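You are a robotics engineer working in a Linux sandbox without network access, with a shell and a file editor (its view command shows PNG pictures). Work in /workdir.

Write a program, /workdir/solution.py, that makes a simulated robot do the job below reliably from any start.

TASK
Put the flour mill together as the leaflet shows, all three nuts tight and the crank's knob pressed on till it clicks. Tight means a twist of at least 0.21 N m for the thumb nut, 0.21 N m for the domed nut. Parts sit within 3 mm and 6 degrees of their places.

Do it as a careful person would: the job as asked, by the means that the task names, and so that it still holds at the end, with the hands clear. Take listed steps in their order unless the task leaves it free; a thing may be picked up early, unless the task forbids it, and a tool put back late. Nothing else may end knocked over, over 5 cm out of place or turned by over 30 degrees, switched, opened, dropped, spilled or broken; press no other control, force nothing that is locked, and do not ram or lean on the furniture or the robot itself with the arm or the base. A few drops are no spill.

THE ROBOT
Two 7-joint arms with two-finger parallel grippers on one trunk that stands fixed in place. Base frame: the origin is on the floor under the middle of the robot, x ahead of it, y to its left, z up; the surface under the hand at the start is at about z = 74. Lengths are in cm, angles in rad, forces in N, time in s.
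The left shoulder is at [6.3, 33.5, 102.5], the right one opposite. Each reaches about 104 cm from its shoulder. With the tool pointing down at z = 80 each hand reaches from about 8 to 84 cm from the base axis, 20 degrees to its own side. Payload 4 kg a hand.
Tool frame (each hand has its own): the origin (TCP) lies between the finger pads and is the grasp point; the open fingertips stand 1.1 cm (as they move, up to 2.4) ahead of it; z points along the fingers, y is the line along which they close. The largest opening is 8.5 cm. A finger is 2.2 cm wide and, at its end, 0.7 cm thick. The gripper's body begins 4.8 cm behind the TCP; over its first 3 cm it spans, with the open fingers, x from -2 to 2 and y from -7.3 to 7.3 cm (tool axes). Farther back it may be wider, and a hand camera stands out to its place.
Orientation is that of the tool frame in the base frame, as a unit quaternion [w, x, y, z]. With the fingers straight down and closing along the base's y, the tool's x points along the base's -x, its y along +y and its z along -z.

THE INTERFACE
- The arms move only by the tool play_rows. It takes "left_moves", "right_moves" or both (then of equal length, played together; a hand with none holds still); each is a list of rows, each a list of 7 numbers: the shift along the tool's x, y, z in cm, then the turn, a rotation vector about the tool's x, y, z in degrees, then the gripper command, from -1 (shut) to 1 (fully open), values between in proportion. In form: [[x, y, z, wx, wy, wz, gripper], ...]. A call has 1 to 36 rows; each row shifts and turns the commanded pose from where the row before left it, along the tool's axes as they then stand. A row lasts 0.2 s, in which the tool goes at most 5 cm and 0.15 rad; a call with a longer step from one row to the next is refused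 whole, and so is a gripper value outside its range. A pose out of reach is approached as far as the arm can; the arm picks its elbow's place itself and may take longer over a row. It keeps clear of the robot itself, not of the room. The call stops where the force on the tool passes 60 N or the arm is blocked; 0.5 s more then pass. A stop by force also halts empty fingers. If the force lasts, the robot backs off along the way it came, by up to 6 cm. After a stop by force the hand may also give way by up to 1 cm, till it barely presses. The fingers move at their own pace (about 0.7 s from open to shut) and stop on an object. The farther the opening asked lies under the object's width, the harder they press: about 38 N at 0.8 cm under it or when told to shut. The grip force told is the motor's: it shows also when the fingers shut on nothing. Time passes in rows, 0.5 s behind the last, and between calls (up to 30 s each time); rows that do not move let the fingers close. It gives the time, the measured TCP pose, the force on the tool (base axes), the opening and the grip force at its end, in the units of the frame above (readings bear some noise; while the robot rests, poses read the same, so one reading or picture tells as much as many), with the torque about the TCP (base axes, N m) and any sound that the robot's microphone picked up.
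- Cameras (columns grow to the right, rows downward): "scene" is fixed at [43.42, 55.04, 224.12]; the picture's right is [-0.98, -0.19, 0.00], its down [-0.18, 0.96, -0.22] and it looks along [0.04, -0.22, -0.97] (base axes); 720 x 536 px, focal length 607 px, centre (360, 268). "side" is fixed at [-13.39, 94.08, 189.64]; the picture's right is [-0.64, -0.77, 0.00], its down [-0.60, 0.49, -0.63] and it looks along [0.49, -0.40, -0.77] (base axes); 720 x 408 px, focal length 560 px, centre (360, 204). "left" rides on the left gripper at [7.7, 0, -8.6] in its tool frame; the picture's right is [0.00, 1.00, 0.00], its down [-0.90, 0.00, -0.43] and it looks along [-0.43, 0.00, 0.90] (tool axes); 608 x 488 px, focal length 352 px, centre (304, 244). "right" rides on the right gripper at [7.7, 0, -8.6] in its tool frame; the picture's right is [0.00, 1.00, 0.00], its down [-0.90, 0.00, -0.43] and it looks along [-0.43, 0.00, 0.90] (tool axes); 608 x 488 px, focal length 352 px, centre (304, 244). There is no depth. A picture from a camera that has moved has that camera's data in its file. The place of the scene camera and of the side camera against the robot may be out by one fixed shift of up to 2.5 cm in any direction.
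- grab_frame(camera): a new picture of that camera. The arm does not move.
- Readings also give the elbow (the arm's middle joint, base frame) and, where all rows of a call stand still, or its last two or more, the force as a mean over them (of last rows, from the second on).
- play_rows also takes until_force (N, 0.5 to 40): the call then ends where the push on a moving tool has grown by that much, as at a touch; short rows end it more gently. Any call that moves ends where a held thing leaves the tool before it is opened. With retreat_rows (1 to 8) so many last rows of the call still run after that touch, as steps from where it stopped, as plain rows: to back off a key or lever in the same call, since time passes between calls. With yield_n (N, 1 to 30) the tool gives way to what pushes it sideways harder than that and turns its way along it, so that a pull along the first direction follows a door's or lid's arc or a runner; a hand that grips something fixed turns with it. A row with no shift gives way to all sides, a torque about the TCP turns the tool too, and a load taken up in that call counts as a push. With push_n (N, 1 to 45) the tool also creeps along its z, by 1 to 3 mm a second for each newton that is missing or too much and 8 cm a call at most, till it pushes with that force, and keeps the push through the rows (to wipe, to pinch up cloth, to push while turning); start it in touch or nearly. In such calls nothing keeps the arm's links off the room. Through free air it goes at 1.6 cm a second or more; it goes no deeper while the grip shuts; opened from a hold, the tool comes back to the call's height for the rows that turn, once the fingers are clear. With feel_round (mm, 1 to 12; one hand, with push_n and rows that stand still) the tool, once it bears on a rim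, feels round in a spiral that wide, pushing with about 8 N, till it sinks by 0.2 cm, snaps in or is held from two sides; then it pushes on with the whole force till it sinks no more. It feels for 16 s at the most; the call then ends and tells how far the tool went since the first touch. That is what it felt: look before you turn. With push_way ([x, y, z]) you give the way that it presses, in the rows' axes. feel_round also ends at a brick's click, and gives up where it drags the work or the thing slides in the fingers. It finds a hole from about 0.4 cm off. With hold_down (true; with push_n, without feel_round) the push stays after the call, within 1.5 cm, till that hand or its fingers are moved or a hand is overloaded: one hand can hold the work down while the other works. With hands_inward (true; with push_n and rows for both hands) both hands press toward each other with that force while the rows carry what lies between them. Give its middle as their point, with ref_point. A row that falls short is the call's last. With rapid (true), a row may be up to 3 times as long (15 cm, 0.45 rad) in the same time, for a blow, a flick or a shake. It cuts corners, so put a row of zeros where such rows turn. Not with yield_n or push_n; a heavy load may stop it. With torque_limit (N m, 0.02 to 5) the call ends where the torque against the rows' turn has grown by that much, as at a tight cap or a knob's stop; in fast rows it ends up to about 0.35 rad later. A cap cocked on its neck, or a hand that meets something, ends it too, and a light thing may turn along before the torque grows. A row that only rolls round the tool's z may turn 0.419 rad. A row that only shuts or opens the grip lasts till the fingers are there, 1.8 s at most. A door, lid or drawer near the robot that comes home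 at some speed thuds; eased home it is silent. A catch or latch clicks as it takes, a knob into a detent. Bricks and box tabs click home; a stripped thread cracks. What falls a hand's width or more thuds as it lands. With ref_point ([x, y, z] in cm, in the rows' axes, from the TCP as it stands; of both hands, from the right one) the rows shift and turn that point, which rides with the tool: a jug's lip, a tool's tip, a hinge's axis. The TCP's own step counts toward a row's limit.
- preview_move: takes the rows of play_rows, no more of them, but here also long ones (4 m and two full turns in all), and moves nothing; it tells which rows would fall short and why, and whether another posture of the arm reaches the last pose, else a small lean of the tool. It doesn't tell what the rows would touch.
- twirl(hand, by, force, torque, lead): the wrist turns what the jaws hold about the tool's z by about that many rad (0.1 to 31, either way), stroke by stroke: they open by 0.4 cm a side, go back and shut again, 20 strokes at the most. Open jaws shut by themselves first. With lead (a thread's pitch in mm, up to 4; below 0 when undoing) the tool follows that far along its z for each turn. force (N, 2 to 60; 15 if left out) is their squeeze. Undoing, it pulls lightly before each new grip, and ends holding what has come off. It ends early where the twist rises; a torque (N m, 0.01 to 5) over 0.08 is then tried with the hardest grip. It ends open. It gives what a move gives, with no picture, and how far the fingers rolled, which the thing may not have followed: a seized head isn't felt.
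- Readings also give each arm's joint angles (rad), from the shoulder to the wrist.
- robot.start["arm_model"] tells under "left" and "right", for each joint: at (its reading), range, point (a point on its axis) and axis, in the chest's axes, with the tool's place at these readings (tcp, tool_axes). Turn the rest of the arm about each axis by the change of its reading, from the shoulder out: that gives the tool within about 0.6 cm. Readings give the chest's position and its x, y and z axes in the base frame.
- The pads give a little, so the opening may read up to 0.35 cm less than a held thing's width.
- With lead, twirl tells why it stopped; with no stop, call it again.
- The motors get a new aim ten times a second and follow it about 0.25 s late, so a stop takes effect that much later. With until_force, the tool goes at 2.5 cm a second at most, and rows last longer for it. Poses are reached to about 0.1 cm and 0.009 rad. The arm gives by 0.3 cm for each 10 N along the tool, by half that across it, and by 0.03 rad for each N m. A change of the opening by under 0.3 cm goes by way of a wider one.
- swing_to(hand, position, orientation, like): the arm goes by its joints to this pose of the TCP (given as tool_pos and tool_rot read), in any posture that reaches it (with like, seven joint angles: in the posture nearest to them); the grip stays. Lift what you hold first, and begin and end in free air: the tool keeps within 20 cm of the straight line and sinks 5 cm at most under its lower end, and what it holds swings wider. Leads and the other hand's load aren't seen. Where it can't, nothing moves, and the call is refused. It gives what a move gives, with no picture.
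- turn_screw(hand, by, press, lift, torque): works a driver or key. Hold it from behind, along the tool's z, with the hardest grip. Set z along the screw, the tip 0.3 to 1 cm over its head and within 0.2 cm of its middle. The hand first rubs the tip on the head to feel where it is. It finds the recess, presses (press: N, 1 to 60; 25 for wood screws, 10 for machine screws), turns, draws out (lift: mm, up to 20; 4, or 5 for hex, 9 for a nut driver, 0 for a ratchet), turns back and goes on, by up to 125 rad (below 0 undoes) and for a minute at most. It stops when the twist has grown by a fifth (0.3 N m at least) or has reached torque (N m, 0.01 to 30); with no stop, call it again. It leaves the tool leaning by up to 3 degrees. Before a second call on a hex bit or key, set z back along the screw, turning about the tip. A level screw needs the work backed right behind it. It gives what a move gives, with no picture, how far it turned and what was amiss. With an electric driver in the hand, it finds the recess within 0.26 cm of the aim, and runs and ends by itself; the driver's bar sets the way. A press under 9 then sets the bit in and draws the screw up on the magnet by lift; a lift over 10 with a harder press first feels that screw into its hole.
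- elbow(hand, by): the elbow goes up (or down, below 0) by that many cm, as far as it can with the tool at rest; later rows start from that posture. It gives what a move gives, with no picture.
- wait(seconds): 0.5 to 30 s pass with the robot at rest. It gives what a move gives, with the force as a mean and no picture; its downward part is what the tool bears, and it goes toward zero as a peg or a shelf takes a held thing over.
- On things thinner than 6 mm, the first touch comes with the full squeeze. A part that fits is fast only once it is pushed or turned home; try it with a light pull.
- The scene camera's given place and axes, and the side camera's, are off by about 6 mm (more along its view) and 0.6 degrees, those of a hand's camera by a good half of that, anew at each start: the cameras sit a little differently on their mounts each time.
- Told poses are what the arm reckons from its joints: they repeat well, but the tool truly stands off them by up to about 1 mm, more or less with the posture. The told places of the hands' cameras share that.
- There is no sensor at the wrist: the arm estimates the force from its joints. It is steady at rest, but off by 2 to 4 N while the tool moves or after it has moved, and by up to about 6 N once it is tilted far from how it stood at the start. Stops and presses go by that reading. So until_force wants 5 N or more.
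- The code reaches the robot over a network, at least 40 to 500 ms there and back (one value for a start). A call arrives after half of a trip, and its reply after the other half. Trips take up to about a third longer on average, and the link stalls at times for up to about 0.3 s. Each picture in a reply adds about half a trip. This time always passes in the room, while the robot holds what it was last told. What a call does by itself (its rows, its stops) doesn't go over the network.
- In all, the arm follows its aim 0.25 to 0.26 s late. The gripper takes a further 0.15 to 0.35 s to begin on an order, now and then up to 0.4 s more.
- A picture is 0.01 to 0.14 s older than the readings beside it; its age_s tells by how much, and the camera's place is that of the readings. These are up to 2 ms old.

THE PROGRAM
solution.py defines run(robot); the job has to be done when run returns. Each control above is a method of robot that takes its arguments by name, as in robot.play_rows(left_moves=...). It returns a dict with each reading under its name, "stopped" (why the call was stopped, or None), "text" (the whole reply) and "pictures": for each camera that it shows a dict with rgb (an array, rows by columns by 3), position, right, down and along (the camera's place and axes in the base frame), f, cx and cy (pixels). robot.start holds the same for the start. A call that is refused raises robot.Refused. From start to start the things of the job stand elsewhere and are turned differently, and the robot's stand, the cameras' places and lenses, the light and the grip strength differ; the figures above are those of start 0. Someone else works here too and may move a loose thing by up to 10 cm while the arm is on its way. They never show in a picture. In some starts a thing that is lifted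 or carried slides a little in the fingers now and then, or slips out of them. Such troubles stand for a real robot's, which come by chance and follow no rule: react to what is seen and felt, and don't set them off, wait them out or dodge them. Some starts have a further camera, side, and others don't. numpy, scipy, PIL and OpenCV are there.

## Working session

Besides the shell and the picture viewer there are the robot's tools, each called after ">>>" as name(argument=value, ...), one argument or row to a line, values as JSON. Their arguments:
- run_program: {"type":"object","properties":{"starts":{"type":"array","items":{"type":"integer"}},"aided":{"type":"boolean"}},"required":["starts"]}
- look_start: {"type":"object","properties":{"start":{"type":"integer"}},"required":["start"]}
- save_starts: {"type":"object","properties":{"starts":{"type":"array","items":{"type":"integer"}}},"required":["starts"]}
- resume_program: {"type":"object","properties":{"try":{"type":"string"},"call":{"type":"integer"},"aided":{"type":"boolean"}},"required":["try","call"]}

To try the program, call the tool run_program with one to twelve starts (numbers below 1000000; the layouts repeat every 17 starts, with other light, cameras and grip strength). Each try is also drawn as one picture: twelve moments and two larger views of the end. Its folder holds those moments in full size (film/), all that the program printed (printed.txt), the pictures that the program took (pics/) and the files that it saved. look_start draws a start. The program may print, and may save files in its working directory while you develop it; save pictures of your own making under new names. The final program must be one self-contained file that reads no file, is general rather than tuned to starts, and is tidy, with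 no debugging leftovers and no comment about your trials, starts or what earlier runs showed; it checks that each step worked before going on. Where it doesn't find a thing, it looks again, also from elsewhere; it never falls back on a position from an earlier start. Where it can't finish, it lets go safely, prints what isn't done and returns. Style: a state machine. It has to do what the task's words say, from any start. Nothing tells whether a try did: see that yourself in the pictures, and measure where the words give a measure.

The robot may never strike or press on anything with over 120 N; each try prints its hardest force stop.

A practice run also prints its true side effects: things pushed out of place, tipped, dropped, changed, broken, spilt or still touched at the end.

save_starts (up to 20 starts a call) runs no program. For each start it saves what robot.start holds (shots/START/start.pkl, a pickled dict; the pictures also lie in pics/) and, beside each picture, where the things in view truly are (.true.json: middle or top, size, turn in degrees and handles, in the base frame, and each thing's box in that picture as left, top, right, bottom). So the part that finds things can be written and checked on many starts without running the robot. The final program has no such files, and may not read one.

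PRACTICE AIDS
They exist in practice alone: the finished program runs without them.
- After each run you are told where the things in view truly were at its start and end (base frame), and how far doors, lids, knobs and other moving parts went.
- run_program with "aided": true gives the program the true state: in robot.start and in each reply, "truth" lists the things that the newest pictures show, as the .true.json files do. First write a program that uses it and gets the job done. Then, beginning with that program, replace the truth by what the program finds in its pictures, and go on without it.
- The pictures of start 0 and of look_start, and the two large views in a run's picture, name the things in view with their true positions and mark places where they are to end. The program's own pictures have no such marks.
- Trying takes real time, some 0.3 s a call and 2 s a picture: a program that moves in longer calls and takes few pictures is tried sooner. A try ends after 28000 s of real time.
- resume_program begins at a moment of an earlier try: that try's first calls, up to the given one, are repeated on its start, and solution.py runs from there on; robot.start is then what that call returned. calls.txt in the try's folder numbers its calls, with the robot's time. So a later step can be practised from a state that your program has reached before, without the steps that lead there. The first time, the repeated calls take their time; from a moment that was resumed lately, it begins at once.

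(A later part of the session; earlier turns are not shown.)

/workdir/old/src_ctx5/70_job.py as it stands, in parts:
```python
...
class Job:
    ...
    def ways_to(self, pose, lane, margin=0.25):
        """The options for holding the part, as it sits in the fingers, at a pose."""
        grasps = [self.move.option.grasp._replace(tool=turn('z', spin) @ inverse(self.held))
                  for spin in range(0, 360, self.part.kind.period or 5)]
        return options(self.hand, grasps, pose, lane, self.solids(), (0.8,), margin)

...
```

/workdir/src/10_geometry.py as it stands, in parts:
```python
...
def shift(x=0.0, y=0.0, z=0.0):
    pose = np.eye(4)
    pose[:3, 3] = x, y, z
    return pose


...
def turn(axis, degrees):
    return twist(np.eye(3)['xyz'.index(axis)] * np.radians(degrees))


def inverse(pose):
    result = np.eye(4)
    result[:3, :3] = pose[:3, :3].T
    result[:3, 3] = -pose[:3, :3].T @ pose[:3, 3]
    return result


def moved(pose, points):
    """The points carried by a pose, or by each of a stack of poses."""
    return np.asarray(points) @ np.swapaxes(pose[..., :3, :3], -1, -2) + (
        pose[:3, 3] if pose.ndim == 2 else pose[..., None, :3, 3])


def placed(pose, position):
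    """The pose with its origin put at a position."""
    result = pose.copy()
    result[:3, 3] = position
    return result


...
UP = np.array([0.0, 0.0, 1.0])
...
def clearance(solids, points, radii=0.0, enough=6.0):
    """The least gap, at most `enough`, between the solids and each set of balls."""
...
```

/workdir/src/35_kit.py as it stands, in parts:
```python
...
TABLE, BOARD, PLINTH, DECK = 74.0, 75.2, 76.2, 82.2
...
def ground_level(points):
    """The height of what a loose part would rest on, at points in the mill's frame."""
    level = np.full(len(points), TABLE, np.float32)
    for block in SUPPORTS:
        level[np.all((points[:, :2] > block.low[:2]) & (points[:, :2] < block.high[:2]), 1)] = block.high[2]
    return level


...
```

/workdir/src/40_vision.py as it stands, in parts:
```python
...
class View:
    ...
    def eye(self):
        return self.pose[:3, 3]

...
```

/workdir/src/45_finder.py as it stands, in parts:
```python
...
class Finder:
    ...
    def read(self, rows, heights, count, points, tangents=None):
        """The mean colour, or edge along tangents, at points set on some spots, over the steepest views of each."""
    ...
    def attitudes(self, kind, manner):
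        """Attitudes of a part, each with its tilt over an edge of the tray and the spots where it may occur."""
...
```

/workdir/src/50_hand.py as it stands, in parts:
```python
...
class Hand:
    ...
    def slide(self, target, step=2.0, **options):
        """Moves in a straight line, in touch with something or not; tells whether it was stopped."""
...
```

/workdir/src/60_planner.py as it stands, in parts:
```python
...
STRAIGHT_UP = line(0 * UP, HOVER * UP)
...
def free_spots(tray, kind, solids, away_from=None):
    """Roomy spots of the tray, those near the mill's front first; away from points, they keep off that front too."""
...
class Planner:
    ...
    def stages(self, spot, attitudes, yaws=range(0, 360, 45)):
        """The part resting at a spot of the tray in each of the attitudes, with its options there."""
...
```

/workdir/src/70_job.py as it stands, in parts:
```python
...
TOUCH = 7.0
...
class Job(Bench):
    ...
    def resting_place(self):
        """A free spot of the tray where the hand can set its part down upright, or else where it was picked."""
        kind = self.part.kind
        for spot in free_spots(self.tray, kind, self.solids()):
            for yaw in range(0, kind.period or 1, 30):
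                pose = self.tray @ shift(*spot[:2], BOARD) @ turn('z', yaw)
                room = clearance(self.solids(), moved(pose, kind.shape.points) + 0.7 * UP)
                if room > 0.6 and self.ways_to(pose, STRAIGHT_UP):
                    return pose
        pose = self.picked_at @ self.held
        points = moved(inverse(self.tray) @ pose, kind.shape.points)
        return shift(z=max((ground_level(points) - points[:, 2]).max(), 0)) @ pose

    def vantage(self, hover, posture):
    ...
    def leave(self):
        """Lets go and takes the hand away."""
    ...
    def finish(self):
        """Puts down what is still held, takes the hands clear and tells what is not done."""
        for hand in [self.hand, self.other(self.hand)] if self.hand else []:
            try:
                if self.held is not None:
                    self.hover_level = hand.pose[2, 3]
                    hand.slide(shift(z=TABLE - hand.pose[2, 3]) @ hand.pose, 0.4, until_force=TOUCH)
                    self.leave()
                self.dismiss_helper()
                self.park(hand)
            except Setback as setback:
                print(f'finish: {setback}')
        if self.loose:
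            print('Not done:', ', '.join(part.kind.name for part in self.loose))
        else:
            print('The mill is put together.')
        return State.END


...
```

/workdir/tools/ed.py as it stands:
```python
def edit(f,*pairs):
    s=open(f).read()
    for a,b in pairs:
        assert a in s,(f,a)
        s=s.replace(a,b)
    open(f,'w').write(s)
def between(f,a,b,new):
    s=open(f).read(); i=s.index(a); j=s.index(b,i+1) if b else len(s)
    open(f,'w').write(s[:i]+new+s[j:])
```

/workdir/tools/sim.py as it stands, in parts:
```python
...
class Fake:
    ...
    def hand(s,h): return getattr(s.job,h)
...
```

```bash
cd /workdir && cat src/65_bench.py src/45_finder.py
```

```text
# ---------------------------------------------------------------- keeping track of the work

# Where the hands look from: the spot looked at, the camera's height over it, the tool's heading and its leans.
OVERVIEW = (-2, 0, 82), 36, 30, (25,)
SLANTS = (110, (-5,)), (-90, (-5,)), (-40, (50,))
LOOKOUTS = {
    'left': [((-2, 0, 82), 29, *slant) for slant in SLANTS]
    + [((x, y, 75), height, None, (15, 25))
       for x, y, height in ((12, 6, 35), (-14, 12, 35), (-2, 28, 30), (-12, 30, 30), (-2, 47, 30), (-12, 47, 30))],
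    'right': [((-6, -22, 76), 30, -50, (0, 10)), ((-2, -8, 78), 32, 20, (50,)), ((-2, 0, 82), 29, 60, (25,)),
              ((-3, -20, 76), 33, 130, (0, 10))]
    + [((x, y, 75), 35, None, (15, 25, 35))
       for x, y in ((14, -12), (-14, -4), (-12, -24), (14, -28), (8, -44), (-12, -44))]}
PARKED = {'left': shift(35, 61, 112) @ aim(0, 0), 'right': shift(35, -38, 112) @ aim(0, 0)}
TALL_PARTS = box(-3, 5, -34, 10, TABLE, 97)


def uncharted(height):
    """The space over the table in which a part of some height may stand unseen."""
    return box(-24, 28, -60, 60, TABLE, max(84, BOARD + height + 1))


class Bench:
    """What is known of the work: where the mill and its parts are, and how the working hand holds its part."""

    def __init__(self, robot):
        self.link = Link(robot)
        self.left, self.right = self.hands = [Hand(self.link, name) for name in ('left', 'right')]
        self.parts = leaflet()
        self.tray = self.mill = self.part = self.move = self.hand = self.helper = self.held = None
        self.unseen = [uncharted(0), TALL_PARTS]

    # ---- what is where

    def the(self, kind):
        return next(part for part in self.parts if part.kind is kind)

    def other(self, hand):
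        return self.left if hand is self.right else self.right

    def solids(self, without=None):
        fixed = ROOM + PEGS + [block.solids[0] for block in (TRAY, STAND, *RESTS)] + self.unseen
        return ([solid.at(self.tray) for solid in fixed] + [solid.at(self.mill) for solid in BODY.solids]
                + [solid for part in self.parts if part is not without for solid in part.solids])

    def obstacles(self, hand, without=None):
        return self.solids(without) + self.other(hand).solids()

    def screens(self, without=()):
        """What may hide a part from a camera; the base comes first."""
        solids = [box(-6.3, 6.3, -9.7, 9.7, BOARD, DECK - 0.1).at(self.mill), LEAFLET.at(self.tray)]
        if self.held is not None and self.part not in without:
            solids += [solid.at(self.carried) for solid in self.part.kind.shape.solids]
        return solids + [solid for part in self.parts if part not in without for solid in part.solids]

    @property
    def loose(self):
        return [part for part in self.parts if not part.fitted]

    @property
    def carried(self):
        return self.hand.pose @ self.held

    @property
    def lane(self):
        return self.part.lane @ self.mill[:3, :3].T

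    @property
    def way(self):
        return self.mill[:3, :3] @ self.part.way

    @property
    def seat(self):
        """Where the hand has to bring the current part, given how the spindle and the crank stand."""
        seat = self.mill @ self.part.seat
        if self.part.kind is KNOB and self.the(CRANK).fitted:
            return placed(seat, [*moved(self.the(CRANK).pose, [CRANK_ARM, 0, 0])[:2], seat[2, 3]])
        if self.part.kind in KEYED and self.the(SPINDLE).fitted:
            return seat @ turn('z', wrapped(heading(self.the(SPINDLE).pose) - heading(self.mill), 90))
        return seat

    @property
    def home(self):
        """Where the current part is to end."""
        return shift(*self.way * -DRAWER_AJAR * (self.part.kind is DRAWER)) @ self.seat

    def height_of(self, pose):
        return float((pose[:3, 3] - self.seat[:3, 3]) @ self.way)

    @property
    def height(self):
        """How far the held part is from its seat."""
        return self.height_of(self.carried)

    def is_started(self, pose):
        """Whether the current part, at this pose, is already on the last stretch to its seat."""
        aside = np.linalg.norm(np.cross(pose[:3, 3] - self.seat[:3, 3], self.way))
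        return aside < 0.8 and self.height_of(pose) < self.part.stroke + 0.3 and angle(pose[:3, 2], UP) < 20

    def way_out(self):
        """The offsets through which the current part can be lifted from where it rests."""
        pose = self.part.pose
        rise = (self.part.stroke + 2.5 - self.height_of(pose)) * self.way[2] * self.is_started(pose)
        return line(0 * UP, max(rise, HOVER) * UP)

    def planner(self, more=()):
        return Planner(self.hands, self.tray, self.part, self.way_out(), self.seat, self.lane,
                       [*self.solids(self.part), *more])

    def next_move(self, waiting=()):
        """The next move of the current part, for which others may be waiting to make room.

        If a neighbour is in its way in turn, that one becomes the current part.
        """
        part, planner, is_due = self.part, self.planner(), self.part is self.loose[0]
        away_from = None if is_due else np.vstack([part.centre, *(each.outline(each.pose) for each in waiting)])
        move, needed = planner.next_move(away_from, self.is_started(part.pose)), part.outline(part.pose)
        if is_due and (move.hand or not planner.seat):
            needed = (part.outline(self.seat) + self.lane[:, None]).reshape(-1, 3)
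        elif move.hand or len(waiting) > 1:
            return move
        gaps = {each: clearance(each.solids, needed) for each in self.loose if each not in (part, *waiting)}
        if min(gaps.values(), default=6) >= (0.4 if move.hand else 6):
            return move
        self.part = min(gaps, key=gaps.get)
        return self.next_move((*waiting, part))

    def ways_to(self, pose, lane, margin=0.25):
        """The options for holding the part, as it sits in the fingers, at a pose."""
        kind = self.part.kind
        grasps = [self.move.option.grasp._replace(tool=turn('z', spin) @ inverse(self.held))
                  for spin in range(0, 360, kind.period if kind.period > 30 else 5)]
        return options(self.hand, grasps, pose, lane, self.solids(), (0.8,), margin)

    # ---- the hands

    def park(self, hand):
        if distance(hand.pose, PARKED[hand.name]) > 2:
            hand.travel(PARKED[hand.name], self.obstacles(hand))

    def dismiss_helper(self):
        helper, self.helper = self.helper, None
        if helper:
            helper.grip(3)
            helper.move(shift(z=3) @ helper.pose)

    def use(self, hand):
        self.dismiss_helper()
        self.park(self.other(hand))
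        self.hand = hand

    def holds(self):
        width = self.move.option.grasp.width
        return max(0.12, width - 0.55) < self.hand.width < width + 0.4

    # ---- looking

    def views_of(self, hand, lookouts):
        """Takes a picture from each of the lookouts that the hand can reach."""
        self.use(hand)
        views = []
        for spot, height, yaw, leans in lookouts:
            yaws = range(-180, 180, 30) if yaw is None else range(yaw - 20, yaw + 21, 10)
            cameras = [self.tray @ aim(each, lean) @ CAMERA_MOUNT for each in yaws for lean in leans]
            tools = np.array([placed(camera, moved(self.tray, spot) + camera[:3, 2] * each / camera[2, 2])
                              for each in (height, height + 5) for camera in cameras]) @ inverse(CAMERA_MOUNT)
            solids, balls = self.obstacles(hand), np.vstack([hand_balls(each) for each in (0, WIDEST / 2, WIDEST)])
            costs, postures = hand.reach(tools[:, None], solids)
            costs[len(cameras):] += 100
            costs[clearance(solids, moved(tools, balls[:, :3]), balls[:, 3]) < 1.5] = np.inf
            if np.isfinite(costs.min()):
                try:
                    hand.travel(tools[costs.argmin()], solids, postures[costs.argmin()], WIDEST)
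                except Setback:
                    continue
                views.append(hand.look())
        return views

    def calibrate(self, views):
        """Fits the mill's pose and the way each camera sits on its mount to the views of the mill."""
        def unpack(values):
            return (shift(*values[12:14]) @ self.mill @ turn('z', values[14]),
                    [nudged(np.eye(4), np.eye(4), each) for each in (values[:6], values[6:12])])

        def poses_of(values):
            mill, mounts = unpack(values)
            return [view.pose @ inverse(view.told @ mount) @ mill for mount, own in zip(mounts, views) for view in own]

        values, support = adjust([(view, MILL, ()) for own in views for view in own], poses_of,
                                 [0.3, 0.3, 0.5, 0.3, 0.3, 0.3] * 2 + [1, 1, 1], (12, 8, 5, 3, 2, 2))
        if support < 0.5:
            raise Setback('the pictures of the base do not agree')
        self.mill, mounts = unpack(values)
        self.tray = self.mill
        for hand, mount, own in zip(self.hands, mounts, views):
            hand.correction = mount
            for view in own:
                view.pose = view.told @ mount

    def identify(self, views, parts, least=Finder.PLAUSIBLE):
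        """Finds loose parts in the views."""
        if not views:
            return
        spindle = self.the(SPINDLE)
        if spindle in parts:
            stand = self.tray @ shift(*(STAND.low + STAND.high)[:2] / 2, BOARD)
            pose, support = fit_square(views, SPINDLE.shape, stand, (0.05, 0.05, 0.01, 0.5, 0.5, 5),
                                       self.screens(parts), stand)
            if support > 0.3:
                spindle.pose, parts = pose, [part for part in parts if part is not spindle]
        taken = [solid for part in self.parts if part not in parts for solid in part.solids]
        Finder(views, self.tray, self.screens(self.parts)).find(parts, taken, least)
        for part in parts:
            if part.pose is not None:
                part.pose = settled(part.kind, part.pose)

    def find_started(self):
        """Looks from three sides for the current part on its way to its seat; returns its pose or None."""
        kind, mouth = self.part.kind, shift(*self.way * self.part.stroke)
        spot = moved(inverse(self.tray) @ blend(self.home, mouth @ self.seat, 0.3), kind.shape.centre)
        views = self.views_of(self.left, [(spot, 27, *slant) for slant in SLANTS])
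        if not views:
            return None
        self.track(views[-1])
        middle, screens = blend(self.home, mouth @ self.seat, 0.5), self.screens([self.part])
        limits = *np.abs(self.part.way) * distance(middle, self.home), 0, 0, min(kind.period / 2, 45)
        guesses = [sweep(view, kind.shape, middle, limits, (0.1, 3), screens, placed(self.mill, middle[:3, 3]))
                   for view in views]
        found = [fit(views, kind.shape, guess, (0.1, 0.1, 0.1, 2, 2, 4), screens) for guess in [self.home, *guesses]]
        scores = [likeness(views, kind, *each, screens) for each in found]
        return found[np.argmax(scores)][0] if max(scores) > 0.28 else None

    def measure(self, view, pose, limit):
        """Refines the pose of the current part, which rests within `limit` of a pose; None if it is not there."""
        kind, screens = self.part.kind, self.screens([self.part])
        spreads = (0.2, 0.2, 0.01, 0.05, 0.05, 5) if pose[2, 2] > 0.999 else (0.2, 0.2, 0.05, 2, 2, 4)
        pose, support = refit(view, kind.shape, pose, spreads, (limit, limit, 0, 0, 0, 16 * bool(kind.period)), screens)
        if kind.period == 90:
            pose, support = fit_square([view], kind.shape, pose, spreads, screens)
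        return pose if likeness([view], kind, pose, support, screens) > 0.28 else None

    def is_other_way_up(self, view, pose):
        """Whether a drawer's rim, a nut's thread or a millstone's grooves belie the pose of the current part."""
        kind, is_inverted = self.part.kind, pose[2, 2] < 0
        face = pose if is_inverted else pose @ shift(z=kind.shape.high[2]) @ turn('x', 180)
        if abs(pose[2, 2]) < 0.8 or angle(face[:3, 3] - view.eye, face[:3, 2]) > 52:
            return False
        if kind is DRAWER:
            _, support = fit([view], DRAWER_RIM, face, (0.05, 0.05, 0.2, 1, 1, 1), (), (3, 2))
            return support > 0.45 if is_inverted else support < 0.2
        if kind in NUTS:
            guess = sweep(view, NUT_FOOT, face, (0.7, 0.7, 0, 0, 0, 0), (0.1, 1))
            _, support = fit([view], NUT_FOOT, guess, (0.2, 0.2, 0.2, 8, 8, 1), (), (4, 3, 2))
            return is_inverted != (support > (0.42 if kind is THUMB_NUT else 0.49))
        if kind is LOWER_STONE:
            ring = [moved(face @ turn('z', yaw), np.outer([1.6, 1.8, 2.0], [1, 0, 0])) for yaw in range(360)]
            tones = sample(view.image, view.project(np.array(ring)))
            twelvefold = np.abs(np.fft.rfft(tones[..., 0] - tones[..., 1], axis=0)[12]).mean() / 180
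            return is_inverted != (twelvefold < 2)
        return False

    def track(self, view):
        """Follows the base, which can slide on the tray, with all that is fitted to it."""
        pose, support = refit(view, BODY, self.mill, (0.1, 0.1, 1e-4, 1e-4, 1e-4, 0.3), (1.5, 1.5, 0, 0, 0, 6),
                              self.screens()[1:], self.mill)
        if support > 0.48:
            for part in self.parts:
                if part.fitted:
                    part.pose = pose @ inverse(self.mill) @ part.pose
            self.mill = pose

    def sight_crank(self, view, screens=()):
        """Measures how far the fitted crank has swung round."""
        crank = self.the(CRANK)
        pose, support = refit(view, CRANK.shape, crank.pose, (0.04, 0.04, 0.01, 0.3, 0.3, 2), (0, 0, 0, 0, 0, 40),
                              [*self.screens([crank]), *screens], crank.pose)
        if support > 0.25:
            crank.pose = pose

    def sight_spindle(self, view):
        """Measures how the fitted spindle leans and is turned; returns its tip."""
        spindle = self.the(SPINDLE)
        foot, screens = placed(self.mill, spindle.pose[:3, 3]), self.screens([spindle])
        guess = sweep(view, SPINDLE.shape, spindle.pose, (0, 0, 0, 2, 2, 0), (1, 0.25), screens, foot)
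        pose, support = fit([view], SPINDLE.shape, guess, (0.03, 0.03, 0.02, 0.5, 0.5, 2), screens, (4, 3, 2), foot)
        if support > 0.25:
            spindle.pose = pose
        return moved(spindle.pose, SPINDLE.shape.high * UP)

    def sight_mouth(self, view):
        """How far what the current part has to go into or over is seen to lie off its nominal place."""
        part, kind = self.part, self.part.kind
        if kind is KNOB:
            self.sight_crank(view)
        mouth = self.seat[:3, 3] + self.way * part.stroke

        def offset(shape, pose, spot):
            screens = [solid.at(self.carried) for solid in kind.shape.solids]
            fitted, support = fit([view], shape, pose, (0.1, 0.1, 0.005, 0.01, 0.01, 0.5), screens, (4, 3, 2))
< truncated lines 302-338 >
... return distance(held, self.held) > 0.7 or angle(held[:3, 2], self.held[:3, 2]) > 6


# ---------------------------------------------------------------- finding loose parts

def rough_mill(view):
    """The pose of the mill to within a few cm, from the pale tray on the red table; None if that does not show."""
    grid = np.dstack(np.meshgrid(np.arange(-10.0, 130), np.arange(-110.0, 110), [BOARD], indexing='ij'))
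    pale, red = (sample(view.coloured(colour), view.project(grid), cv2.BORDER_CONSTANT) / 255
                 for colour in (PINE, MAHOGANY))
    near = np.dstack(np.meshgrid(np.arange(-55.0, 56), np.arange(-55.0, 56), [BOARD - 0.5], indexing='ij'))
    found = []
    for yaw in range(-44, 45, 2):
        gap = TRAY.solids[0].gap(moved(turn('z', -yaw), near))
        inside, around = (cv2.filter2D(tones, -1, area / area.sum(), borderType=cv2.BORDER_CONSTANT)
                          for tones, area in ((pale - red, gap < 0), (red - pale, (gap > 0) & (gap < 6))))
        scores = np.maximum(inside, 0) * around
        found.append((scores.max(), *grid.reshape(-1, 3)[scores.argmax(), :2], yaw))
    score, x, y, yaw = max(found)
    return shift(x, y) @ turn('z', yaw) if score > 0.02 else None


def settled(kind, pose):
    """The pose of a resting part, set exactly upright on its support if it stands nearly so."""
    if kind.reversible and pose[2, 2] < -0.2:
        pose = pose @ shift(z=kind.shape.high[2]) @ turn('x', 180)
    if angle(pose[:3, 2], UP) > 2 + 20 / kind.shape.size ** 1.5:
        return pose
    upright = shift(*moved(pose, kind.shape.centre)) @ turn('z', heading(pose)) @ shift(*-kind.shape.centre)
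    levels = np.array([TABLE] + [block.high[2] for block in SUPPORTS])
    drop = min(upright[2, 3] - levels, key=abs)
    return shift(z=-drop * (abs(drop) < 0.65)) @ upright


def likeness(views, kind, pose, support, solids):
    """How well the views bear out a part, from the share of its outline that shows and from its colour."""
    points, colour = moved(pose, kind.mark[0]), kind.mark[1]
    shares = np.concatenate([sample(view.coloured(colour), view.project(points)[None])[0][view.shows(points, solids)]
                             for view in views]) / 255
    return support * min(1.0, max(0.3, 2 * support - 1) + 1.4 * (shares.sum() + 1) / (len(shares) + 2))


class Finder:
    """Tries the ways in which a part can rest on the table against the edges and colours in a set of views."""

    STEP, SCALE, LEVEL = 0.35, 9.0, 76.0
    CORNER, EXTENT = np.array([-34.0, -70.0]), np.array([70.0, 140.0])
    SURE, PLAUSIBLE, CONCEIVABLE = 0.56, 0.33, 0.25
    # For each manner of resting, how much it is believed, and how far a fit may shift and turn the part.
    MANNERS = {'upright': (1.0, (0.3, 0.3, 0.05, 1, 1, 10)), 'leaning': (0.9, (0.3, 0.3, 0.2, 4, 4, 10)),
               'lying': (0.9, (0.3, 0.3, 0.05, 1, 1, 10)), 'inverted': (0.9, (0.3, 0.3, 0.05, 1, 1, 10)),
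               'tumbled': (0.8, (0.4, 0.4, 0.3, 6, 6, 10))}

    def __init__(self, views, mill, solids):
        self.views, self.mill, self.solids = views, mill, solids
        x, y = np.meshgrid(*(np.arange(0, length, self.STEP) for length in self.EXTENT), indexing='ij')
        spots = np.c_[x.ravel(), y.ravel(), 0 * x.ravel()] + [*self.CORNER, 0]
        self.columns, self.ground = x.shape[1], ground_level(spots)
        spots[:, 2] = self.ground
        self.index = np.flatnonzero((np.abs(spots[:, 0] - 1) < 24) & (np.abs(spots[:, 1]) < 59)
                                    & (LEAFLET_FOOT.gap(spots) > 0))
        self.spots = spots[self.index].astype(np.float32)
        self.eyes = moved(inverse(mill), [view.eye for view in views]).astype(np.float32)
        slants = np.linalg.norm(self.spots[:, None, :2] - self.eyes[:, :2], axis=2) / (self.eyes[:, 2] - self.LEVEL)
        for slant, view in zip(slants.T, views):
            near = np.flatnonzero(slant < 1.2)
            slant[near] += 2 * ~view.shows(moved(mill, self.spots[near] + 1.5 * UP), solids, margin=15)
        self.choice = np.argsort(slants, 1)[:, :4]
        self.valid = np.take_along_axis(slants, self.choice, 1) < 1.2
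        self.charts = np.zeros((len(views), *(self.EXTENT * self.SCALE).astype(int), 9), np.uint8)
        for chart, view in zip(self.charts, views):
            self.draw(chart, view)

    def from_above(self, view, image):
        plane = moved(self.mill, np.c_[self.CORNER + [[0, 0], [1, 0], [0, 1]], [self.LEVEL] * 3])
        origin, x, y = (plane - view.eye) @ view.pose[:3, :3]
        lens = np.c_[view.focal * np.eye(3)[:, :2], [*view.middle, 1]]
        return cv2.warpPerspective(image, lens @ np.c_[(y - origin) / self.SCALE, (x - origin) / self.SCALE, origin],
                                   self.charts.shape[2:0:-1], flags=cv2.INTER_LINEAR | cv2.WARP_INVERSE_MAP,
                                   borderMode=cv2.BORDER_REPLICATE)

    def draw(self, chart, view):
        """Charts the view from straight above: the strength of edges in eight directions; layer 8 is for a colour."""
        grain = grain_of(self.from_above(view, view.image), 3.5)
        for layer, double in enumerate(np.arange(8) * np.pi / 4):
            strength = np.maximum(grain @ np.float32([np.cos(double), np.sin(double)]), 0) ** 2
            chart[..., layer] = cv2.blur(cv2.dilate((255 * strength).astype(np.uint8), np.ones((3, 3))), (3, 3))

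    def read(self, rows, heights, count, points, tangents=None):
        """The mean colour, or edge along tangents, at points set on some spots, over the steepest views of each."""
        choice, valid = self.choice[rows, :count], self.valid[rows, :count]
        eyes = self.eyes[choice][:, :, None]
        depths = np.maximum(eyes[..., 2] - (heights[:, None, None] + points[:, 2]), 1)
        slants = [(self.spots[rows, axis, None, None] + points[:, axis] - eyes[..., axis]) / depths for axis in (0, 1)]
        cell, layers = choice[:, :, None], 8
        for axis, size in enumerate(self.charts.shape[1:3]):
            place = slants[axis] * (eyes[..., 2] - self.LEVEL) + (eyes[..., axis] - float(self.CORNER[axis]))
            cell = cell * size + np.clip(place * self.SCALE + 0.5, 0, size - 1).astype(int)
        if tangents is not None:
            x, y = (tangents[:, axis] + slants[axis] * tangents[:, 2] for axis in (0, 1))
            layers = np.round(np.arctan2(-y, x) * (8 / np.pi)).astype(int) % 8
        return (self.charts.ravel()[cell * 9 + layers].mean(2) / 255 * valid).sum(1) / (valid.sum(1) + 0.25)

    def relief(self, solids):
        """The ground with the solids standing on it."""
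        ground, spots = self.ground.copy(), moved(self.mill, self.spots) * [1, 1, 0]
        for solid in solids:
            rows = np.flatnonzero(self.around(solid.pose[:3, 3], solid.bulk))
            levels = solid.pose[2, 3] + np.arange(-solid.bulk, solid.bulk, 0.2)
            tops = (levels * (solid.gap(spots[rows, None] + levels[:, None] * UP) < 0.1)).max(1)
            ground[self.index[rows]] = np.maximum(ground[self.index[rows]], tops)
        return ground

    def around(self, place, radius):
        return np.linalg.norm((self.spots - moved(inverse(self.mill), place))[:, :2], axis=1) < radius

    def attitudes(self, kind, manner):
        """Attitudes of a part, each with its tilt over an edge of the tray and the spots where it may occur."""
        def spins(period):
            count = 1 + int(np.radians(period) * kind.shape.size / 1.4)
            return [turn('z', period * each / count) for each in range(count)]

        if manner == 'tumbled':
            axes, sweep_of_tilt = ('xy', 350) if kind.period > 90 else ('y', 180)
            return [(spin @ turn(axis, tilt), np.eye(4), True) for axis in axes for spin in spins(360)
                    for tilt in range(0, sweep_of_tilt // (1 + kind.reversible) + 1, 10)]
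        if manner != 'leaning':
            found = {'upright': spins(kind.period),
                     'lying': [spin @ side for side in kind.lying for spin in spins(180 if kind.reversible else 360)],
                     'inverted': [spin @ turn('x', 180) for spin in spins(kind.period) if not kind.reversible]}
            return [(attitude, np.eye(4), True) for attitude in found[manner]]
        found = []
        for axis, sign in itertools.product((0, 1), (1, -1)):
            beyond = sign * (self.spots[:, axis] - (TRAY.high if sign > 0 else TRAY.low)[axis])
            near = (beyond > -1.5) & (beyond < 5) & (TRAY.solids[0].gap(self.spots) < 5)
            for tilt in np.radians([7, 14, 22, 30]):
                tip = twist(tilt * sign * np.cross(UP, np.eye(3)[axis]))
                found += [(spin, tip, near) for spin in spins(kind.period)]
        return found

    def guesses(self, kind, manner, free, ground, count):
        """The likeliest poses, on the free spots, for a part that rests in the given manner."""
        shape, found, outlines = kind.shape, [], {}
        for attitude, tip, allowed in self.attitudes(kind, manner):
            rows = np.flatnonzero(free & allowed)
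            pose = tip @ attitude @ shift(*-shape.centre)
            levels = moved(attitude, shape.points)[:, 2]
            feet = moved(pose, thinned(shape.points, 80) if manner == 'tumbled'
                         else thinned(shape.points[levels < levels.min() + 0.1], 30))
            heights = np.zeros(len(rows), np.float32)
            for cell, foot in zip(np.round(feet[:, :2] / self.STEP).astype(int) @ [self.columns, 1], feet):
                np.maximum(heights, ground[self.index[rows] + cell] - foot[2], heights)
            vertical = tuple(pose[2, :3].round(2))
            if vertical not in outlines:
                outlines[vertical] = [thinned(each, 60) for each in shape.outline(moved(inverse(pose), [2, 1, 60]))]
            points, tangents = outlines[vertical]
            points, core = moved(pose, points).astype(np.float32), moved(pose, shape.core).astype(np.float32)
            tangents = np.float32(tangents @ pose[:3, :3].T)
            for few, views, kept in ((12, 2, 1500), (30, 3, 200), (60, 4, 30)):
                scores = (self.read(rows, heights, views, thinned(points, few), thinned(tangents, few))
                          * np.minimum(0.1 + self.read(rows, heights, views, core[:few // 4]), 0.7))
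                best = np.argsort(-scores)[:kept]
                rows, heights, scores = rows[best], heights[best], scores[best]
            found += [(score, np.r_[spot[:2], height], pose)
                      for score, spot, height in zip(scores, self.spots[rows], heights)]
        chosen = []
        for _, centre, pose in sorted(found, key=lambda each: -each[0])[:600]:
            rivals = [other for middle, other in chosen if np.linalg.norm(middle - centre) < 1.5]
            if len(rivals) < 2 and all(np.linalg.norm(rotation_between(other, pose)) > 0.45 for other in rivals):
                chosen.append((centre, pose))
            if len(chosen) == count:
                break
        return [self.mill @ shift(*centre) @ pose for centre, pose in chosen]

    def sightings(self, parts, taken):
        """Scored poses for parts of one kind, outside the taken solids.

        Tumbled attitudes are tried last, along the trail of a lost part and round the best of the doubtful poses.
        """
        kind, screens = parts[0].kind, self.solids + taken
        for chart, view in zip(self.charts, self.views):
            chart[..., 8] = self.from_above(view, view.coloured(kind.colour))
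        rows = np.flatnonzero(self.valid[:, 0])
        body = np.float32(thinned(kind.shape.core, 16) - kind.shape.centre * [1, 1, 0])
        free, ground, found = np.zeros(len(self.spots), bool), self.ground, []
        free[rows] = self.read(rows, self.spots[rows, 2], 3, body) > 0.02
        free[free] = clearance(taken, moved(self.mill, self.spots[free] + UP)[:, None]) > 0.6
        for manner, (belief, spreads) in self.MANNERS.items():
            found.sort(key=lambda each: -each[0])
            sure = [pose for score, pose in found if score > self.SURE]
            is_settled = sure and (len(parts) == 1 or any(distance(sure[0], each) > 3 for each in sure))
            if is_settled and (kind.shape.size > 8 or manner == 'tumbled'):
                break
            if manner == 'tumbled':
                areas = [self.around(moved(pose, kind.shape.centre), 2.5) for _, pose in found[:4 * len(parts)]]
                areas += [self.around(place, 15) for part in parts if part.trail
                          for place in line(part.trail[0], part.trail[-1])]
                free, ground = np.any(areas or [free], 0), self.relief(taken + [peg.at(self.mill) for peg in PEGS])
            for guess in self.guesses(kind, manner, free, ground, 40 if manner == 'tumbled' else 2 * len(parts) + 2):
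                centre = moved(inverse(self.mill) @ guess, kind.shape.centre)
                row = np.abs(self.spots - centre)[:, :2].sum(1).argmin()
                views = [self.views[each] for each in self.choice[row][self.valid[row]]]
                if views:
                    reaches = (7, 5, 4, 3, 2) if manner == 'tumbled' else (4, 3, 2)
                    pose, support = fit(views, kind.shape, guess, spreads, screens, reaches)
                    found.append((belief * likeness(views, kind, pose, support, screens), pose))
        return found

    def find(self, parts, taken, least):
        """Gives each part a pose that scores at least so much, else its old one, or None; plain parts come last."""
        kinds = sorted(dict.fromkeys(part.kind for part in parts), key=lambda kind: -kind.shape.size)
        groups = [[kind] for kind in kinds if kind.shape.size > 6.5]
        groups += [[kind for kind in kinds[len(groups):] if (kind is DOMED_NUT) == last] for last in (False, True)]
        for group in groups:
            wanted = [part for part in parts if part.kind in group]
            found = []
            for kind in group:
                alike = [part for part in wanted if part.kind is kind]
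                for score, pose in self.sightings(alike, taken):
                    doubts = sum(part.doubts(pose) for part in alike)
                    found.append((score * 0.75 ** doubts, score, kind, pose))
                found += [(0, 1, kind, part.pose) for part in alike if part.pose is not None]
            for part in wanted:
                part.pose = None
            for _, score, kind, pose in sorted(found, key=lambda each: -each[0]):
                part = next((part for part in wanted if part.kind is kind and part.pose is None), None)
                gaps = clearance(taken, moved(pose, kind.shape.core)[:, None])
                if part and score > least and np.mean(gaps < 0) < 0.15 and gaps.min() > -0.7:
                    part.pose = pose
                    taken = taken + [solid.at(pose) for solid in kind.shape.solids]
```

```bash
cd /workdir && cat src/60_planner.py src/00_head.py src/10_geometry.py
```

```text
# ---------------------------------------------------------------- choosing grasps

# A grasp that works at one place: the fingers' opening, and the posture in which to hover before it.
Option = namedtuple('Option', 'cost grasp opening posture')
# A pick with one hand, where to set the part down (None means its seat), and whether it is to topple there.
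Move = namedtuple('Move', 'cost hand option target topples', defaults=[False])
NO_MOVE = Move(np.inf, None, None, None)
# Attitudes from which a long, flat part falls upright; the gentler ones come first.
TOPPLING = [turn('x', 45), turn('x', -45)], [turn('y', -60)]
# Small changes to a grasp that may get the hand into a tight spot.
SKEWS = [shift(x) @ turn('y', lean) @ turn('x', tilt)
         for tilt, lean, x in itertools.product((0, 8, -8), (0, 5, -5), (0, 0.6, -0.6))][1:]
HOVER = 6.0
STRAIGHT_UP = line(0 * UP, HOVER * UP)


def skewed(grasp, skew, rank):
    """The grasp with the hand shifted and turned about its fingertips."""
    reach = tip_reach(grasp.width)
    return grasp._replace(tool=grasp.tool @ shift(z=reach - 0.1) @ skew @ shift(z=-reach), slope=grasp.slope + 0.15,
                          cost=grasp.cost + FETCH_ONLY + 1, family=(*grasp.family, rank))


def options(hand, grasps, pose, lane, solids, slacks=(2.2, 0.8), margin=0.25):
    """The grasps of a part at a pose from which the hand can draw back through the offsets of `lane`."""
    tools = pose @ np.array([grasp.tool for grasp in grasps])
    widths = np.array([grasp.width for grasp in grasps])
    costs = np.array([grasp.cost for grasp in grasps]) + 6 * np.abs(tools[:, 2, 1])
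    costs += 0.15 * np.maximum(-np.sign(hand.chain.shoulder[1]) * (tools[:, 1, 3] - 25 * tools[:, 1, 2]) - 15, 0)
    openings = np.zeros(len(grasps))
    sensible = (tools[:, 2, 2] < 0.1) & (np.abs(tools[:, 2, 1]) < [grasp.slope for grasp in grasps])
    for width, (rank, slack) in itertools.product(set(widths), enumerate(slacks)):
        rows = np.flatnonzero(sensible & (widths == width) & (openings == 0))
        balls = np.vstack([hand_balls(min(width + slack, WIDEST)), hand_balls(width)])
        pads = balls[:, 3] < 0.4
        room = np.full(len(grasps), 1.5)
        for offset in lane:
            centres = moved(tools[rows], balls[:, :3]) + offset
            room[rows] = np.minimum(room[rows], clearance(solids + hand.body, centres[:, ~pads], balls[~pads, 3], 1.5))
            pad_room = clearance(solids, centres[:, pads], balls[pads, 3], 0.5) + 0.17
            rows = rows[np.minimum(room[rows], pad_room) > margin]
        openings[rows] = min(width + slack, WIDEST)
        beside = clearance(solids, moved(tools[rows], balls[pads, :3]) + 0.4 * UP, balls[pads, 3], 0.5)
        costs[rows] += 1.5 * rank + 1.2 * (1.5 - room[rows]) ** 2 + 8 * (0.5 - beside)
    rows = np.flatnonzero(openings)
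    if not len(rows):
        return []
    strains, postures = hand.reach(np.stack([shift(*lane[-1]) @ tools[rows], tools[rows]], 1), solids, margin)
    return sorted((Option(costs[row] + strain, grasps[row], openings[row], posture)
                   for row, strain, posture in zip(rows, strains, postures) if np.isfinite(strain)),
                  key=lambda option: option.cost)


def free_spots(tray, kind, solids, away_from=None):
    """Roomy spots of the tray, those near the mill's front first; away from points, they keep off that front too."""
    spots = np.array([(x, y, BOARD + 1.3) for x in (-15, -12, -8, -4, 0) for y in range(-38, 39, 2)])
    standing = [solid for solid in solids if solid.pose[2, 3] > BOARD]
    room = clearance(standing, moved(tray, spots)[:, None], enough=3.5 + kind.shape.size / 2)
    merit = room - 0.1 * np.abs(spots[:, 1])
    if away_from is not None:
        gaps = np.linalg.norm(moved(tray, spots)[:, None] - away_from, axis=2).min(1)
        merit[np.minimum(np.abs(spots[:, 1]) - 11, gaps - 6) < kind.shape.size / 2] = -np.inf
    for _ in range(4):
        best = spots[merit.argmax()]
        merit[np.linalg.norm(spots - best, axis=1) < 7] = -np.inf
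        yield best


class Planner:
    """Finds the next move that brings a part nearer to its seat: straight there, or to a free spot of the tray."""

    def __init__(self, hands, tray, part, way_out, seat, lane, solids):
        self.hands, self.tray, self.kind, self.solids = hands, tray, part.kind, solids
        self.attitude = placed(part.pose, 0)
        self.grasps = self.workable(self.kind.grasps)
        self.start = self.picks(part, self.grasps, way_out)
        for rank, skew in enumerate(SKEWS if self.hardship > 20 else ()):
            if sum(option.cost < 20 for option in self.start.values()) > 3:
                break
            grasps = self.workable([skewed(grasp, skew, rank) for grasp in self.kind.grasps])
            found = self.picks(part, grasps, way_out)
            self.start.update(found)
            self.grasps += [grasp for grasp in grasps if any(grasp.family == family for _, family, _ in found)]
        self.seat = self.place(seat, [grasp for grasp in self.grasps if self.can_fit(grasp)], lane, (0.8,))

    @property
    def hardship(self):
        """The cost of the best way to pick the part up."""
        return min((option.cost for option in self.start.values()), default=np.inf)

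    def workable(self, grasps):
        """The grasps in which the part keeps clear of the hand's body."""
        spots, clear = np.vstack([thinned(self.kind.shape.points, 150), self.kind.shape.core[:50]]), {}
        for grasp in grasps:
            if grasp.family not in clear:
                balls = hand_balls(grasp.width)
                balls = balls[balls[:, 2] < -2]
                gaps = np.linalg.norm(moved(grasp.tool, balls[:, :3])[:, None] - spots, axis=2) - balls[:, 3:]
                clear[grasp.family] = gaps.min() > 0.1
        return [grasp for grasp in grasps if clear[grasp.family]]

    def picks(self, part, grasps, way_out):
        """The options where the part rests. Grasps that failed cost more, and after a miss less room has to do."""
        failures = [sum(np.abs(part.pose @ grasp.tool - tool).max() < 0.45 for tool in part.failed_grasps)
                    for grasp in grasps]
        grasps = [grasp._replace(cost=grasp.cost + 3 * count ** 2) for grasp, count in zip(grasps, failures)]
        slacks, margin = ((2.2, 0.8, 0.45), -0.05) if part.doubts(part.pose) else ((2.2, 0.8), 0.25)
        return self.place(part.pose, grasps, way_out, slacks, margin)

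    def can_fit(self, grasp):
        """A nut has to be held along its axis, and a drawer so that the camera sees the mill."""
        if self.kind in NUTS and grasp.tool[2, 2] > -0.99 or self.kind is DRAWER and grasp.tool[0, 0] < -0.1:
            return False
        return grasp.cost < FETCH_ONLY

    def place(self, pose, grasps=None, lane=STRAIGHT_UP, slacks=(2.2, 0.8), margin=0.25):
        """The best option at a pose for each hand and each distinct way to hold the part."""
        return {(hand, option.grasp.family, option.grasp.spin % (self.kind.period or 1)): option for hand in self.hands
                for option in options(hand, grasps or self.grasps, pose, lane, self.solids, slacks, margin)[::-1]}

    @staticmethod
    def link(first, second, target=None, onward=0.0):
        moves = [Move(first[key].cost + second[key].cost + onward, key[0], first[key], target)
                 for key in first if key in second and np.isfinite(onward)]
        return min(moves, key=lambda move: move.cost, default=NO_MOVE)

    def stages(self, spot, attitudes, yaws=range(0, 360, 45)):
        """The part resting at a spot of the tray in each of the attitudes, with its options there."""
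        shape, found = self.kind.shape, []
        for attitude, yaw in itertools.product(attitudes, yaws):
            pose = turn('z', yaw) @ attitude @ shift(*-shape.centre)
            pose = self.tray @ shift(*spot[:2], BOARD - moved(pose, shape.points)[:, 2].min()) @ pose
            if clearance(self.solids, moved(pose, shape.points) + 0.7 * UP) > 0.6:
                found.append((pose, self.place(pose)))
        return found

    def set_down(self, spot, aside):
        """The best move to a spot: to stand upright, or else half way there, to topple, or just as the part lies."""
        period, lying, all_round = self.kind.period, self.kind.lying, range(0, 360, 45)
        unturned = max([np.eye(4), *lying, turn('x', 180)], key=lambda each: each[2] @ self.attitude[2])
        tiers = [([np.eye(4)], range(0, period or 1, 30 if period == 90 else 45), False), (lying[:1], all_round, False),
                 *((attitudes, all_round, True) for attitudes in TOPPLING if period > 90),
                 ([unturned], all_round, False)]
        later = []
        for attitudes, yaws, topples in tiers:
            moves, reached = [], []
            for pose, place in self.stages(spot, attitudes, yaws):
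                if pose[2, 2] > 0.999:
                    onward = 0 if aside else self.link(place, self.seat).cost
                elif topples:
                    onward = 12 + 10 * abs(pose[2, 0])
                else:
                    onward = 0.6 * min((self.link(place, then).cost + rest for then, rest in later), default=np.inf)
                moves.append(self.link(self.start, place, pose, onward + 5)._replace(topples=topples))
                reached.append((place, onward + 5))
            if any(move.hand for move in moves):
                return min(moves, key=lambda move: move.cost)
            later += reached
        return NO_MOVE

    def next_move(self, away_from=None, is_started=False):
        """A part that is only to be taken away from some points, or is not upright, is set down on the tray first."""
        aside = away_from is not None
        is_ready = self.attitude[2, 2] > 0.999 or is_started or self.kind is SPINDLE
        best = self.link(self.start, {} if aside else self.seat, onward=0 if is_ready else 25)
        for spot in free_spots(self.tray, self.kind, self.solids, away_from):
            if best.cost < (11 if best.target is None else 23) or not self.start:
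                break
            best = min(best, self.set_down(spot, aside), key=lambda move: move.cost)
        return best
"""Assembles the flour mill in the order of its leaflet.

Lengths are in cm, forces in N, and angles in degrees except for joints and rotation vectors.
Poses are 4 x 4 matrices in the robot's base frame.
"""
import copy
import itertools
from collections import namedtuple
from enum import Enum, auto
from functools import cached_property

import cv2
import numpy as np
from scipy.spatial.transform import Rotation


class Setback(Exception):
    """A step did not go as planned."""


# ---------------------------------------------------------------- poses and solids

def shift(x=0.0, y=0.0, z=0.0):
    pose = np.eye(4)
    pose[:3, 3] = x, y, z
    return pose


def twist(rotation_vector):
    pose = np.eye(4)
    pose[:3, :3] = cv2.Rodrigues(np.array(rotation_vector, float))[0]
    return pose


def turn(axis, degrees):
    return twist(np.eye(3)['xyz'.index(axis)] * np.radians(degrees))


def inverse(pose):
    result = np.eye(4)
    result[:3, :3] = pose[:3, :3].T
    result[:3, 3] = -pose[:3, :3].T @ pose[:3, 3]
    return result


def moved(pose, points):
    """The points carried by a pose, or by each of a stack of poses."""
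    return np.asarray(points) @ np.swapaxes(pose[..., :3, :3], -1, -2) + (
        pose[:3, 3] if pose.ndim == 2 else pose[..., None, :3, 3])


def placed(pose, position):
    """The pose with its origin put at a position."""
    result = pose.copy()
    result[:3, 3] = position
    return result


def unit(vectors):
    vectors = np.asarray(vectors, float)
    return vectors / (np.linalg.norm(vectors, axis=-1, keepdims=True) + 1e-12)


def rotation_between(first, second):
    """The rotation vector from one pose to another, in the axes of the first."""
    return Rotation.from_matrix(first[:3, :3].T @ second[:3, :3]).as_rotvec()


def distance(first, second):
    return float(np.linalg.norm(first[:3, 3] - second[:3, 3]))


def angle(first, second):
    """Degrees between two directions."""
    return float(np.degrees(np.arccos(np.clip(unit(first) @ unit(second), -1, 1))))


def heading(pose):
    """Degrees by which a nearly upright pose is turned about the vertical."""
    return float(np.degrees(np.arctan2(pose[1, 0] - pose[0, 1], pose[0, 0] + pose[1, 1])))


def wrapped(degrees, period=360.0):
    return (degrees + period / 2) % period - period / 2


def thinned(values, count):
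    return values[np.linspace(0, len(values), min(count, len(values)), False).astype(int)]


def line(first, second):
    """Points every 1.5 cm or less from one point to another."""
    return np.linspace(first, second, 2 + int(np.linalg.norm(second - first) / 1.5))


def blend(first, second, share):
    position = first[:3, 3] + share * (second[:3, 3] - first[:3, 3])
    return placed(first @ twist(share * rotation_between(first, second)), position)


UP = np.array([0.0, 0.0, 1.0])


def aim(yaw, lean):
    """A tool pointing down and leant toward the heading yaw, its camera on top."""
    return turn('z', yaw) @ turn('x', 180) @ turn('y', lean)


class Solid:
    """A box, or a cylinder along z, given by its pose and half sizes."""

    def __init__(self, pose, half, is_round=False):
        self.pose, self.half, self.is_round = pose, np.array(half, float), is_round
        self.bulk = float(np.linalg.norm(half))

    def at(self, pose):
        return Solid(pose @ self.pose, self.half, self.is_round)

    def gap(self, points):
        """Signed distances from points to the surface."""
        x, y, z = np.moveaxis((points - self.pose[:3, 3]) @ self.pose[:3, :3], -1, 0)
        over = [np.abs(z) - self.half[2]]
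        if self.is_round:
            over.append(np.hypot(x, y) - self.half[0])
        else:
            over += [np.abs(x) - self.half[0], np.abs(y) - self.half[1]]
        over = np.array(over)
        return np.sqrt((np.maximum(over, 0) ** 2).sum(0)) + np.minimum(over.max(0), 0)

    def hides(self, points, eye):
        """Which of the points lie behind this solid as seen from the eye."""
        start = (points - self.pose[:3, 3]) @ self.pose[:3, :3]
        ray = (eye - points) @ self.pose[:3, :3] + 1e-9
        half = self.half
        one, other = (-half - start) / ray, (half - start) / ray
        enter, leave = np.minimum(one, other), np.maximum(one, other)
        if self.is_round:
            square = (ray[:, :2] ** 2).sum(1)
            middle = -(start[:, :2] * ray[:, :2]).sum(1) / square
            spread = middle ** 2 - ((start[:, :2] ** 2).sum(1) - half[0] ** 2) / square
            spread = np.sign(spread) * np.sqrt(np.abs(spread))
            enter[:, :2], leave[:, :2] = (middle - spread)[:, None], (middle + spread)[:, None]
        return np.maximum(enter.max(1), 0) < np.minimum(leave.min(1), 1)


def box(x0, x1, y0, y1, z0, z1):
    low, high = np.array([x0, y0, z0], float), np.array([x1, y1, z1], float)
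    return Solid(shift(*(low + high) / 2), np.abs(high - low) / 2)


def post(radius, z0, z1, x=0.0, y=0.0):
    return Solid(shift(x, y, (z0 + z1) / 2), [radius, radius, (z1 - z0) / 2], True)


def clearance(solids, points, radii=0.0, enough=6.0):
    """The least gap, at most `enough`, between the solids and each set of balls."""
    flat = points.reshape(-1, 3)
    reach = enough + np.max(radii)
    low, high = flat.min(0, initial=1e9) - reach, flat.max(0, initial=-1e9) + reach
    least = np.full(points.shape[:-2], float(enough))
    for solid in solids:
        extent, centre = np.abs(solid.pose[:3, :3]) @ solid.half, solid.pose[:3, 3]
        if np.all(centre + extent > low) and np.all(centre - extent < high):
            least = np.minimum(least, (solid.gap(points) - radii).min(-1))
    return least
```

```bash
cd /workdir && export OMP_NUM_THREADS=1 OPENBLAS_NUM_THREADS=1 && cp -r src old/src_022 && python - <<'EOF'
exec(open('tools/ed.py').read())
edit('src/60_planner.py',
('''class Planner:
''', '''def berths(tray, kind, solids, spots, attitudes, yaws):
    """The poses in which a part has room to rest on the spots of the tray, in each of the attitudes."""
    for spot, attitude, yaw in itertools.product(spots, attitudes, yaws):
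        pose = turn('z', yaw) @ attitude @ shift(*-kind.shape.centre)
        pose = tray @ shift(*spot[:2], BOARD - moved(pose, kind.shape.points)[:, 2].min()) @ pose
        if clearance(solids, moved(pose, kind.shape.points) + 0.7 * UP) > 0.6:
            yield pose


class Planner:
'''),
('''    def stages(self, spot, attitudes, yaws=range(0, 360, 45)):
        """The part resting at a spot of the tray in each of the attitudes, with its options there."""
        shape, found = self.kind.shape, []
        for attitude, yaw in itertools.product(attitudes, yaws):
            pose = turn('z', yaw) @ attitude @ shift(*-shape.centre)
            pose = self.tray @ shift(*spot[:2], BOARD - moved(pose, shape.points)[:, 2].min()) @ pose
            if clearance(self.solids, moved(pose, shape.points) + 0.7 * UP) > 0.6:
                found.append((pose, self.place(pose)))
        return found

''', ''),
('''            for pose, place in self.stages(spot, attitudes, yaws):
''', '''            for pose in berths(self.tray, self.kind, self.solids, [spot], attitudes, yaws):
                place = self.place(pose)
'''))
edit('src/70_job.py',
('''        """A free spot of the tray where the hand can set its part down upright, or else where it was picked."""
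        kind = self.part.kind
        for spot in free_spots(self.tray, kind, self.solids()):
            for yaw in range(0, kind.period or 1, 30):
                pose = self.tray @ shift(*spot[:2], BOARD) @ turn('z', yaw)
                room = clearance(self.solids(), moved(pose, kind.shape.points) + 0.7 * UP)
                if room > 0.6 and self.ways_to(pose, STRAIGHT_UP):
                    return pose
        pose = self.picked_at @ self.held
        points = moved(inverse(self.tray) @ pose, kind.shape.points)
        return shift(z=max((ground_level(points) - points[:, 2]).max(), 0)) @ pose
''', '''        """Where the hand can set its part down: upright on the tray, or else where it was picked, or as it hangs."""
        kind, solids, picked = self.part.kind, self.solids(), self.picked_at @ self.held
        points = moved(inverse(self.tray) @ picked, kind.shape.points)
        picked = shift(z=max((ground_level(points) - points[:, 2]).max(), 0)) @ picked
        spots = list(free_spots(self.tray, kind, solids))
        poses = [*berths(self.tray, kind, solids, spots, [np.eye(4)], range(0, kind.period or 1, 30)), picked,
                 *berths(self.tray, kind, solids, spots, [placed(self.carried, 0)], range(0, 360, 45))]
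        return next((pose for pose in poses if self.ways_to(pose, STRAIGHT_UP)), picked)
'''),
('''                    hand.slide(shift(z=TABLE - hand.pose[2, 3]) @ hand.pose, 0.4, until_force=TOUCH)
                    self.leave()
''', '''                    hand.slide(shift(z=TABLE - hand.pose[2, 3]) @ hand.pose, 0.4, until_force=TOUCH)
                    self.part.pose = self.carried
                    self.leave()
'''))
EOF
grep -n "stages" src/*.py tools/*.py tools/*.sh | head; awk 'length>120' src/*.py; cat tools/build.sh; time python tools/sim.py 0 2>&1 | tail -8
```

```text
#!/bin/bash
cd /workdir; cat src/*.py exp/dbg.py $1 > solution.py; python -c "import ast;ast.parse(open('solution.py').read())"; date
The mill is put together.
0 54s calls 470 looks 106  hit-0.1:beari:insert hit-0.1:beari:release
real	0m54.922s
user	0m51.764s
sys	0m2.906s
```

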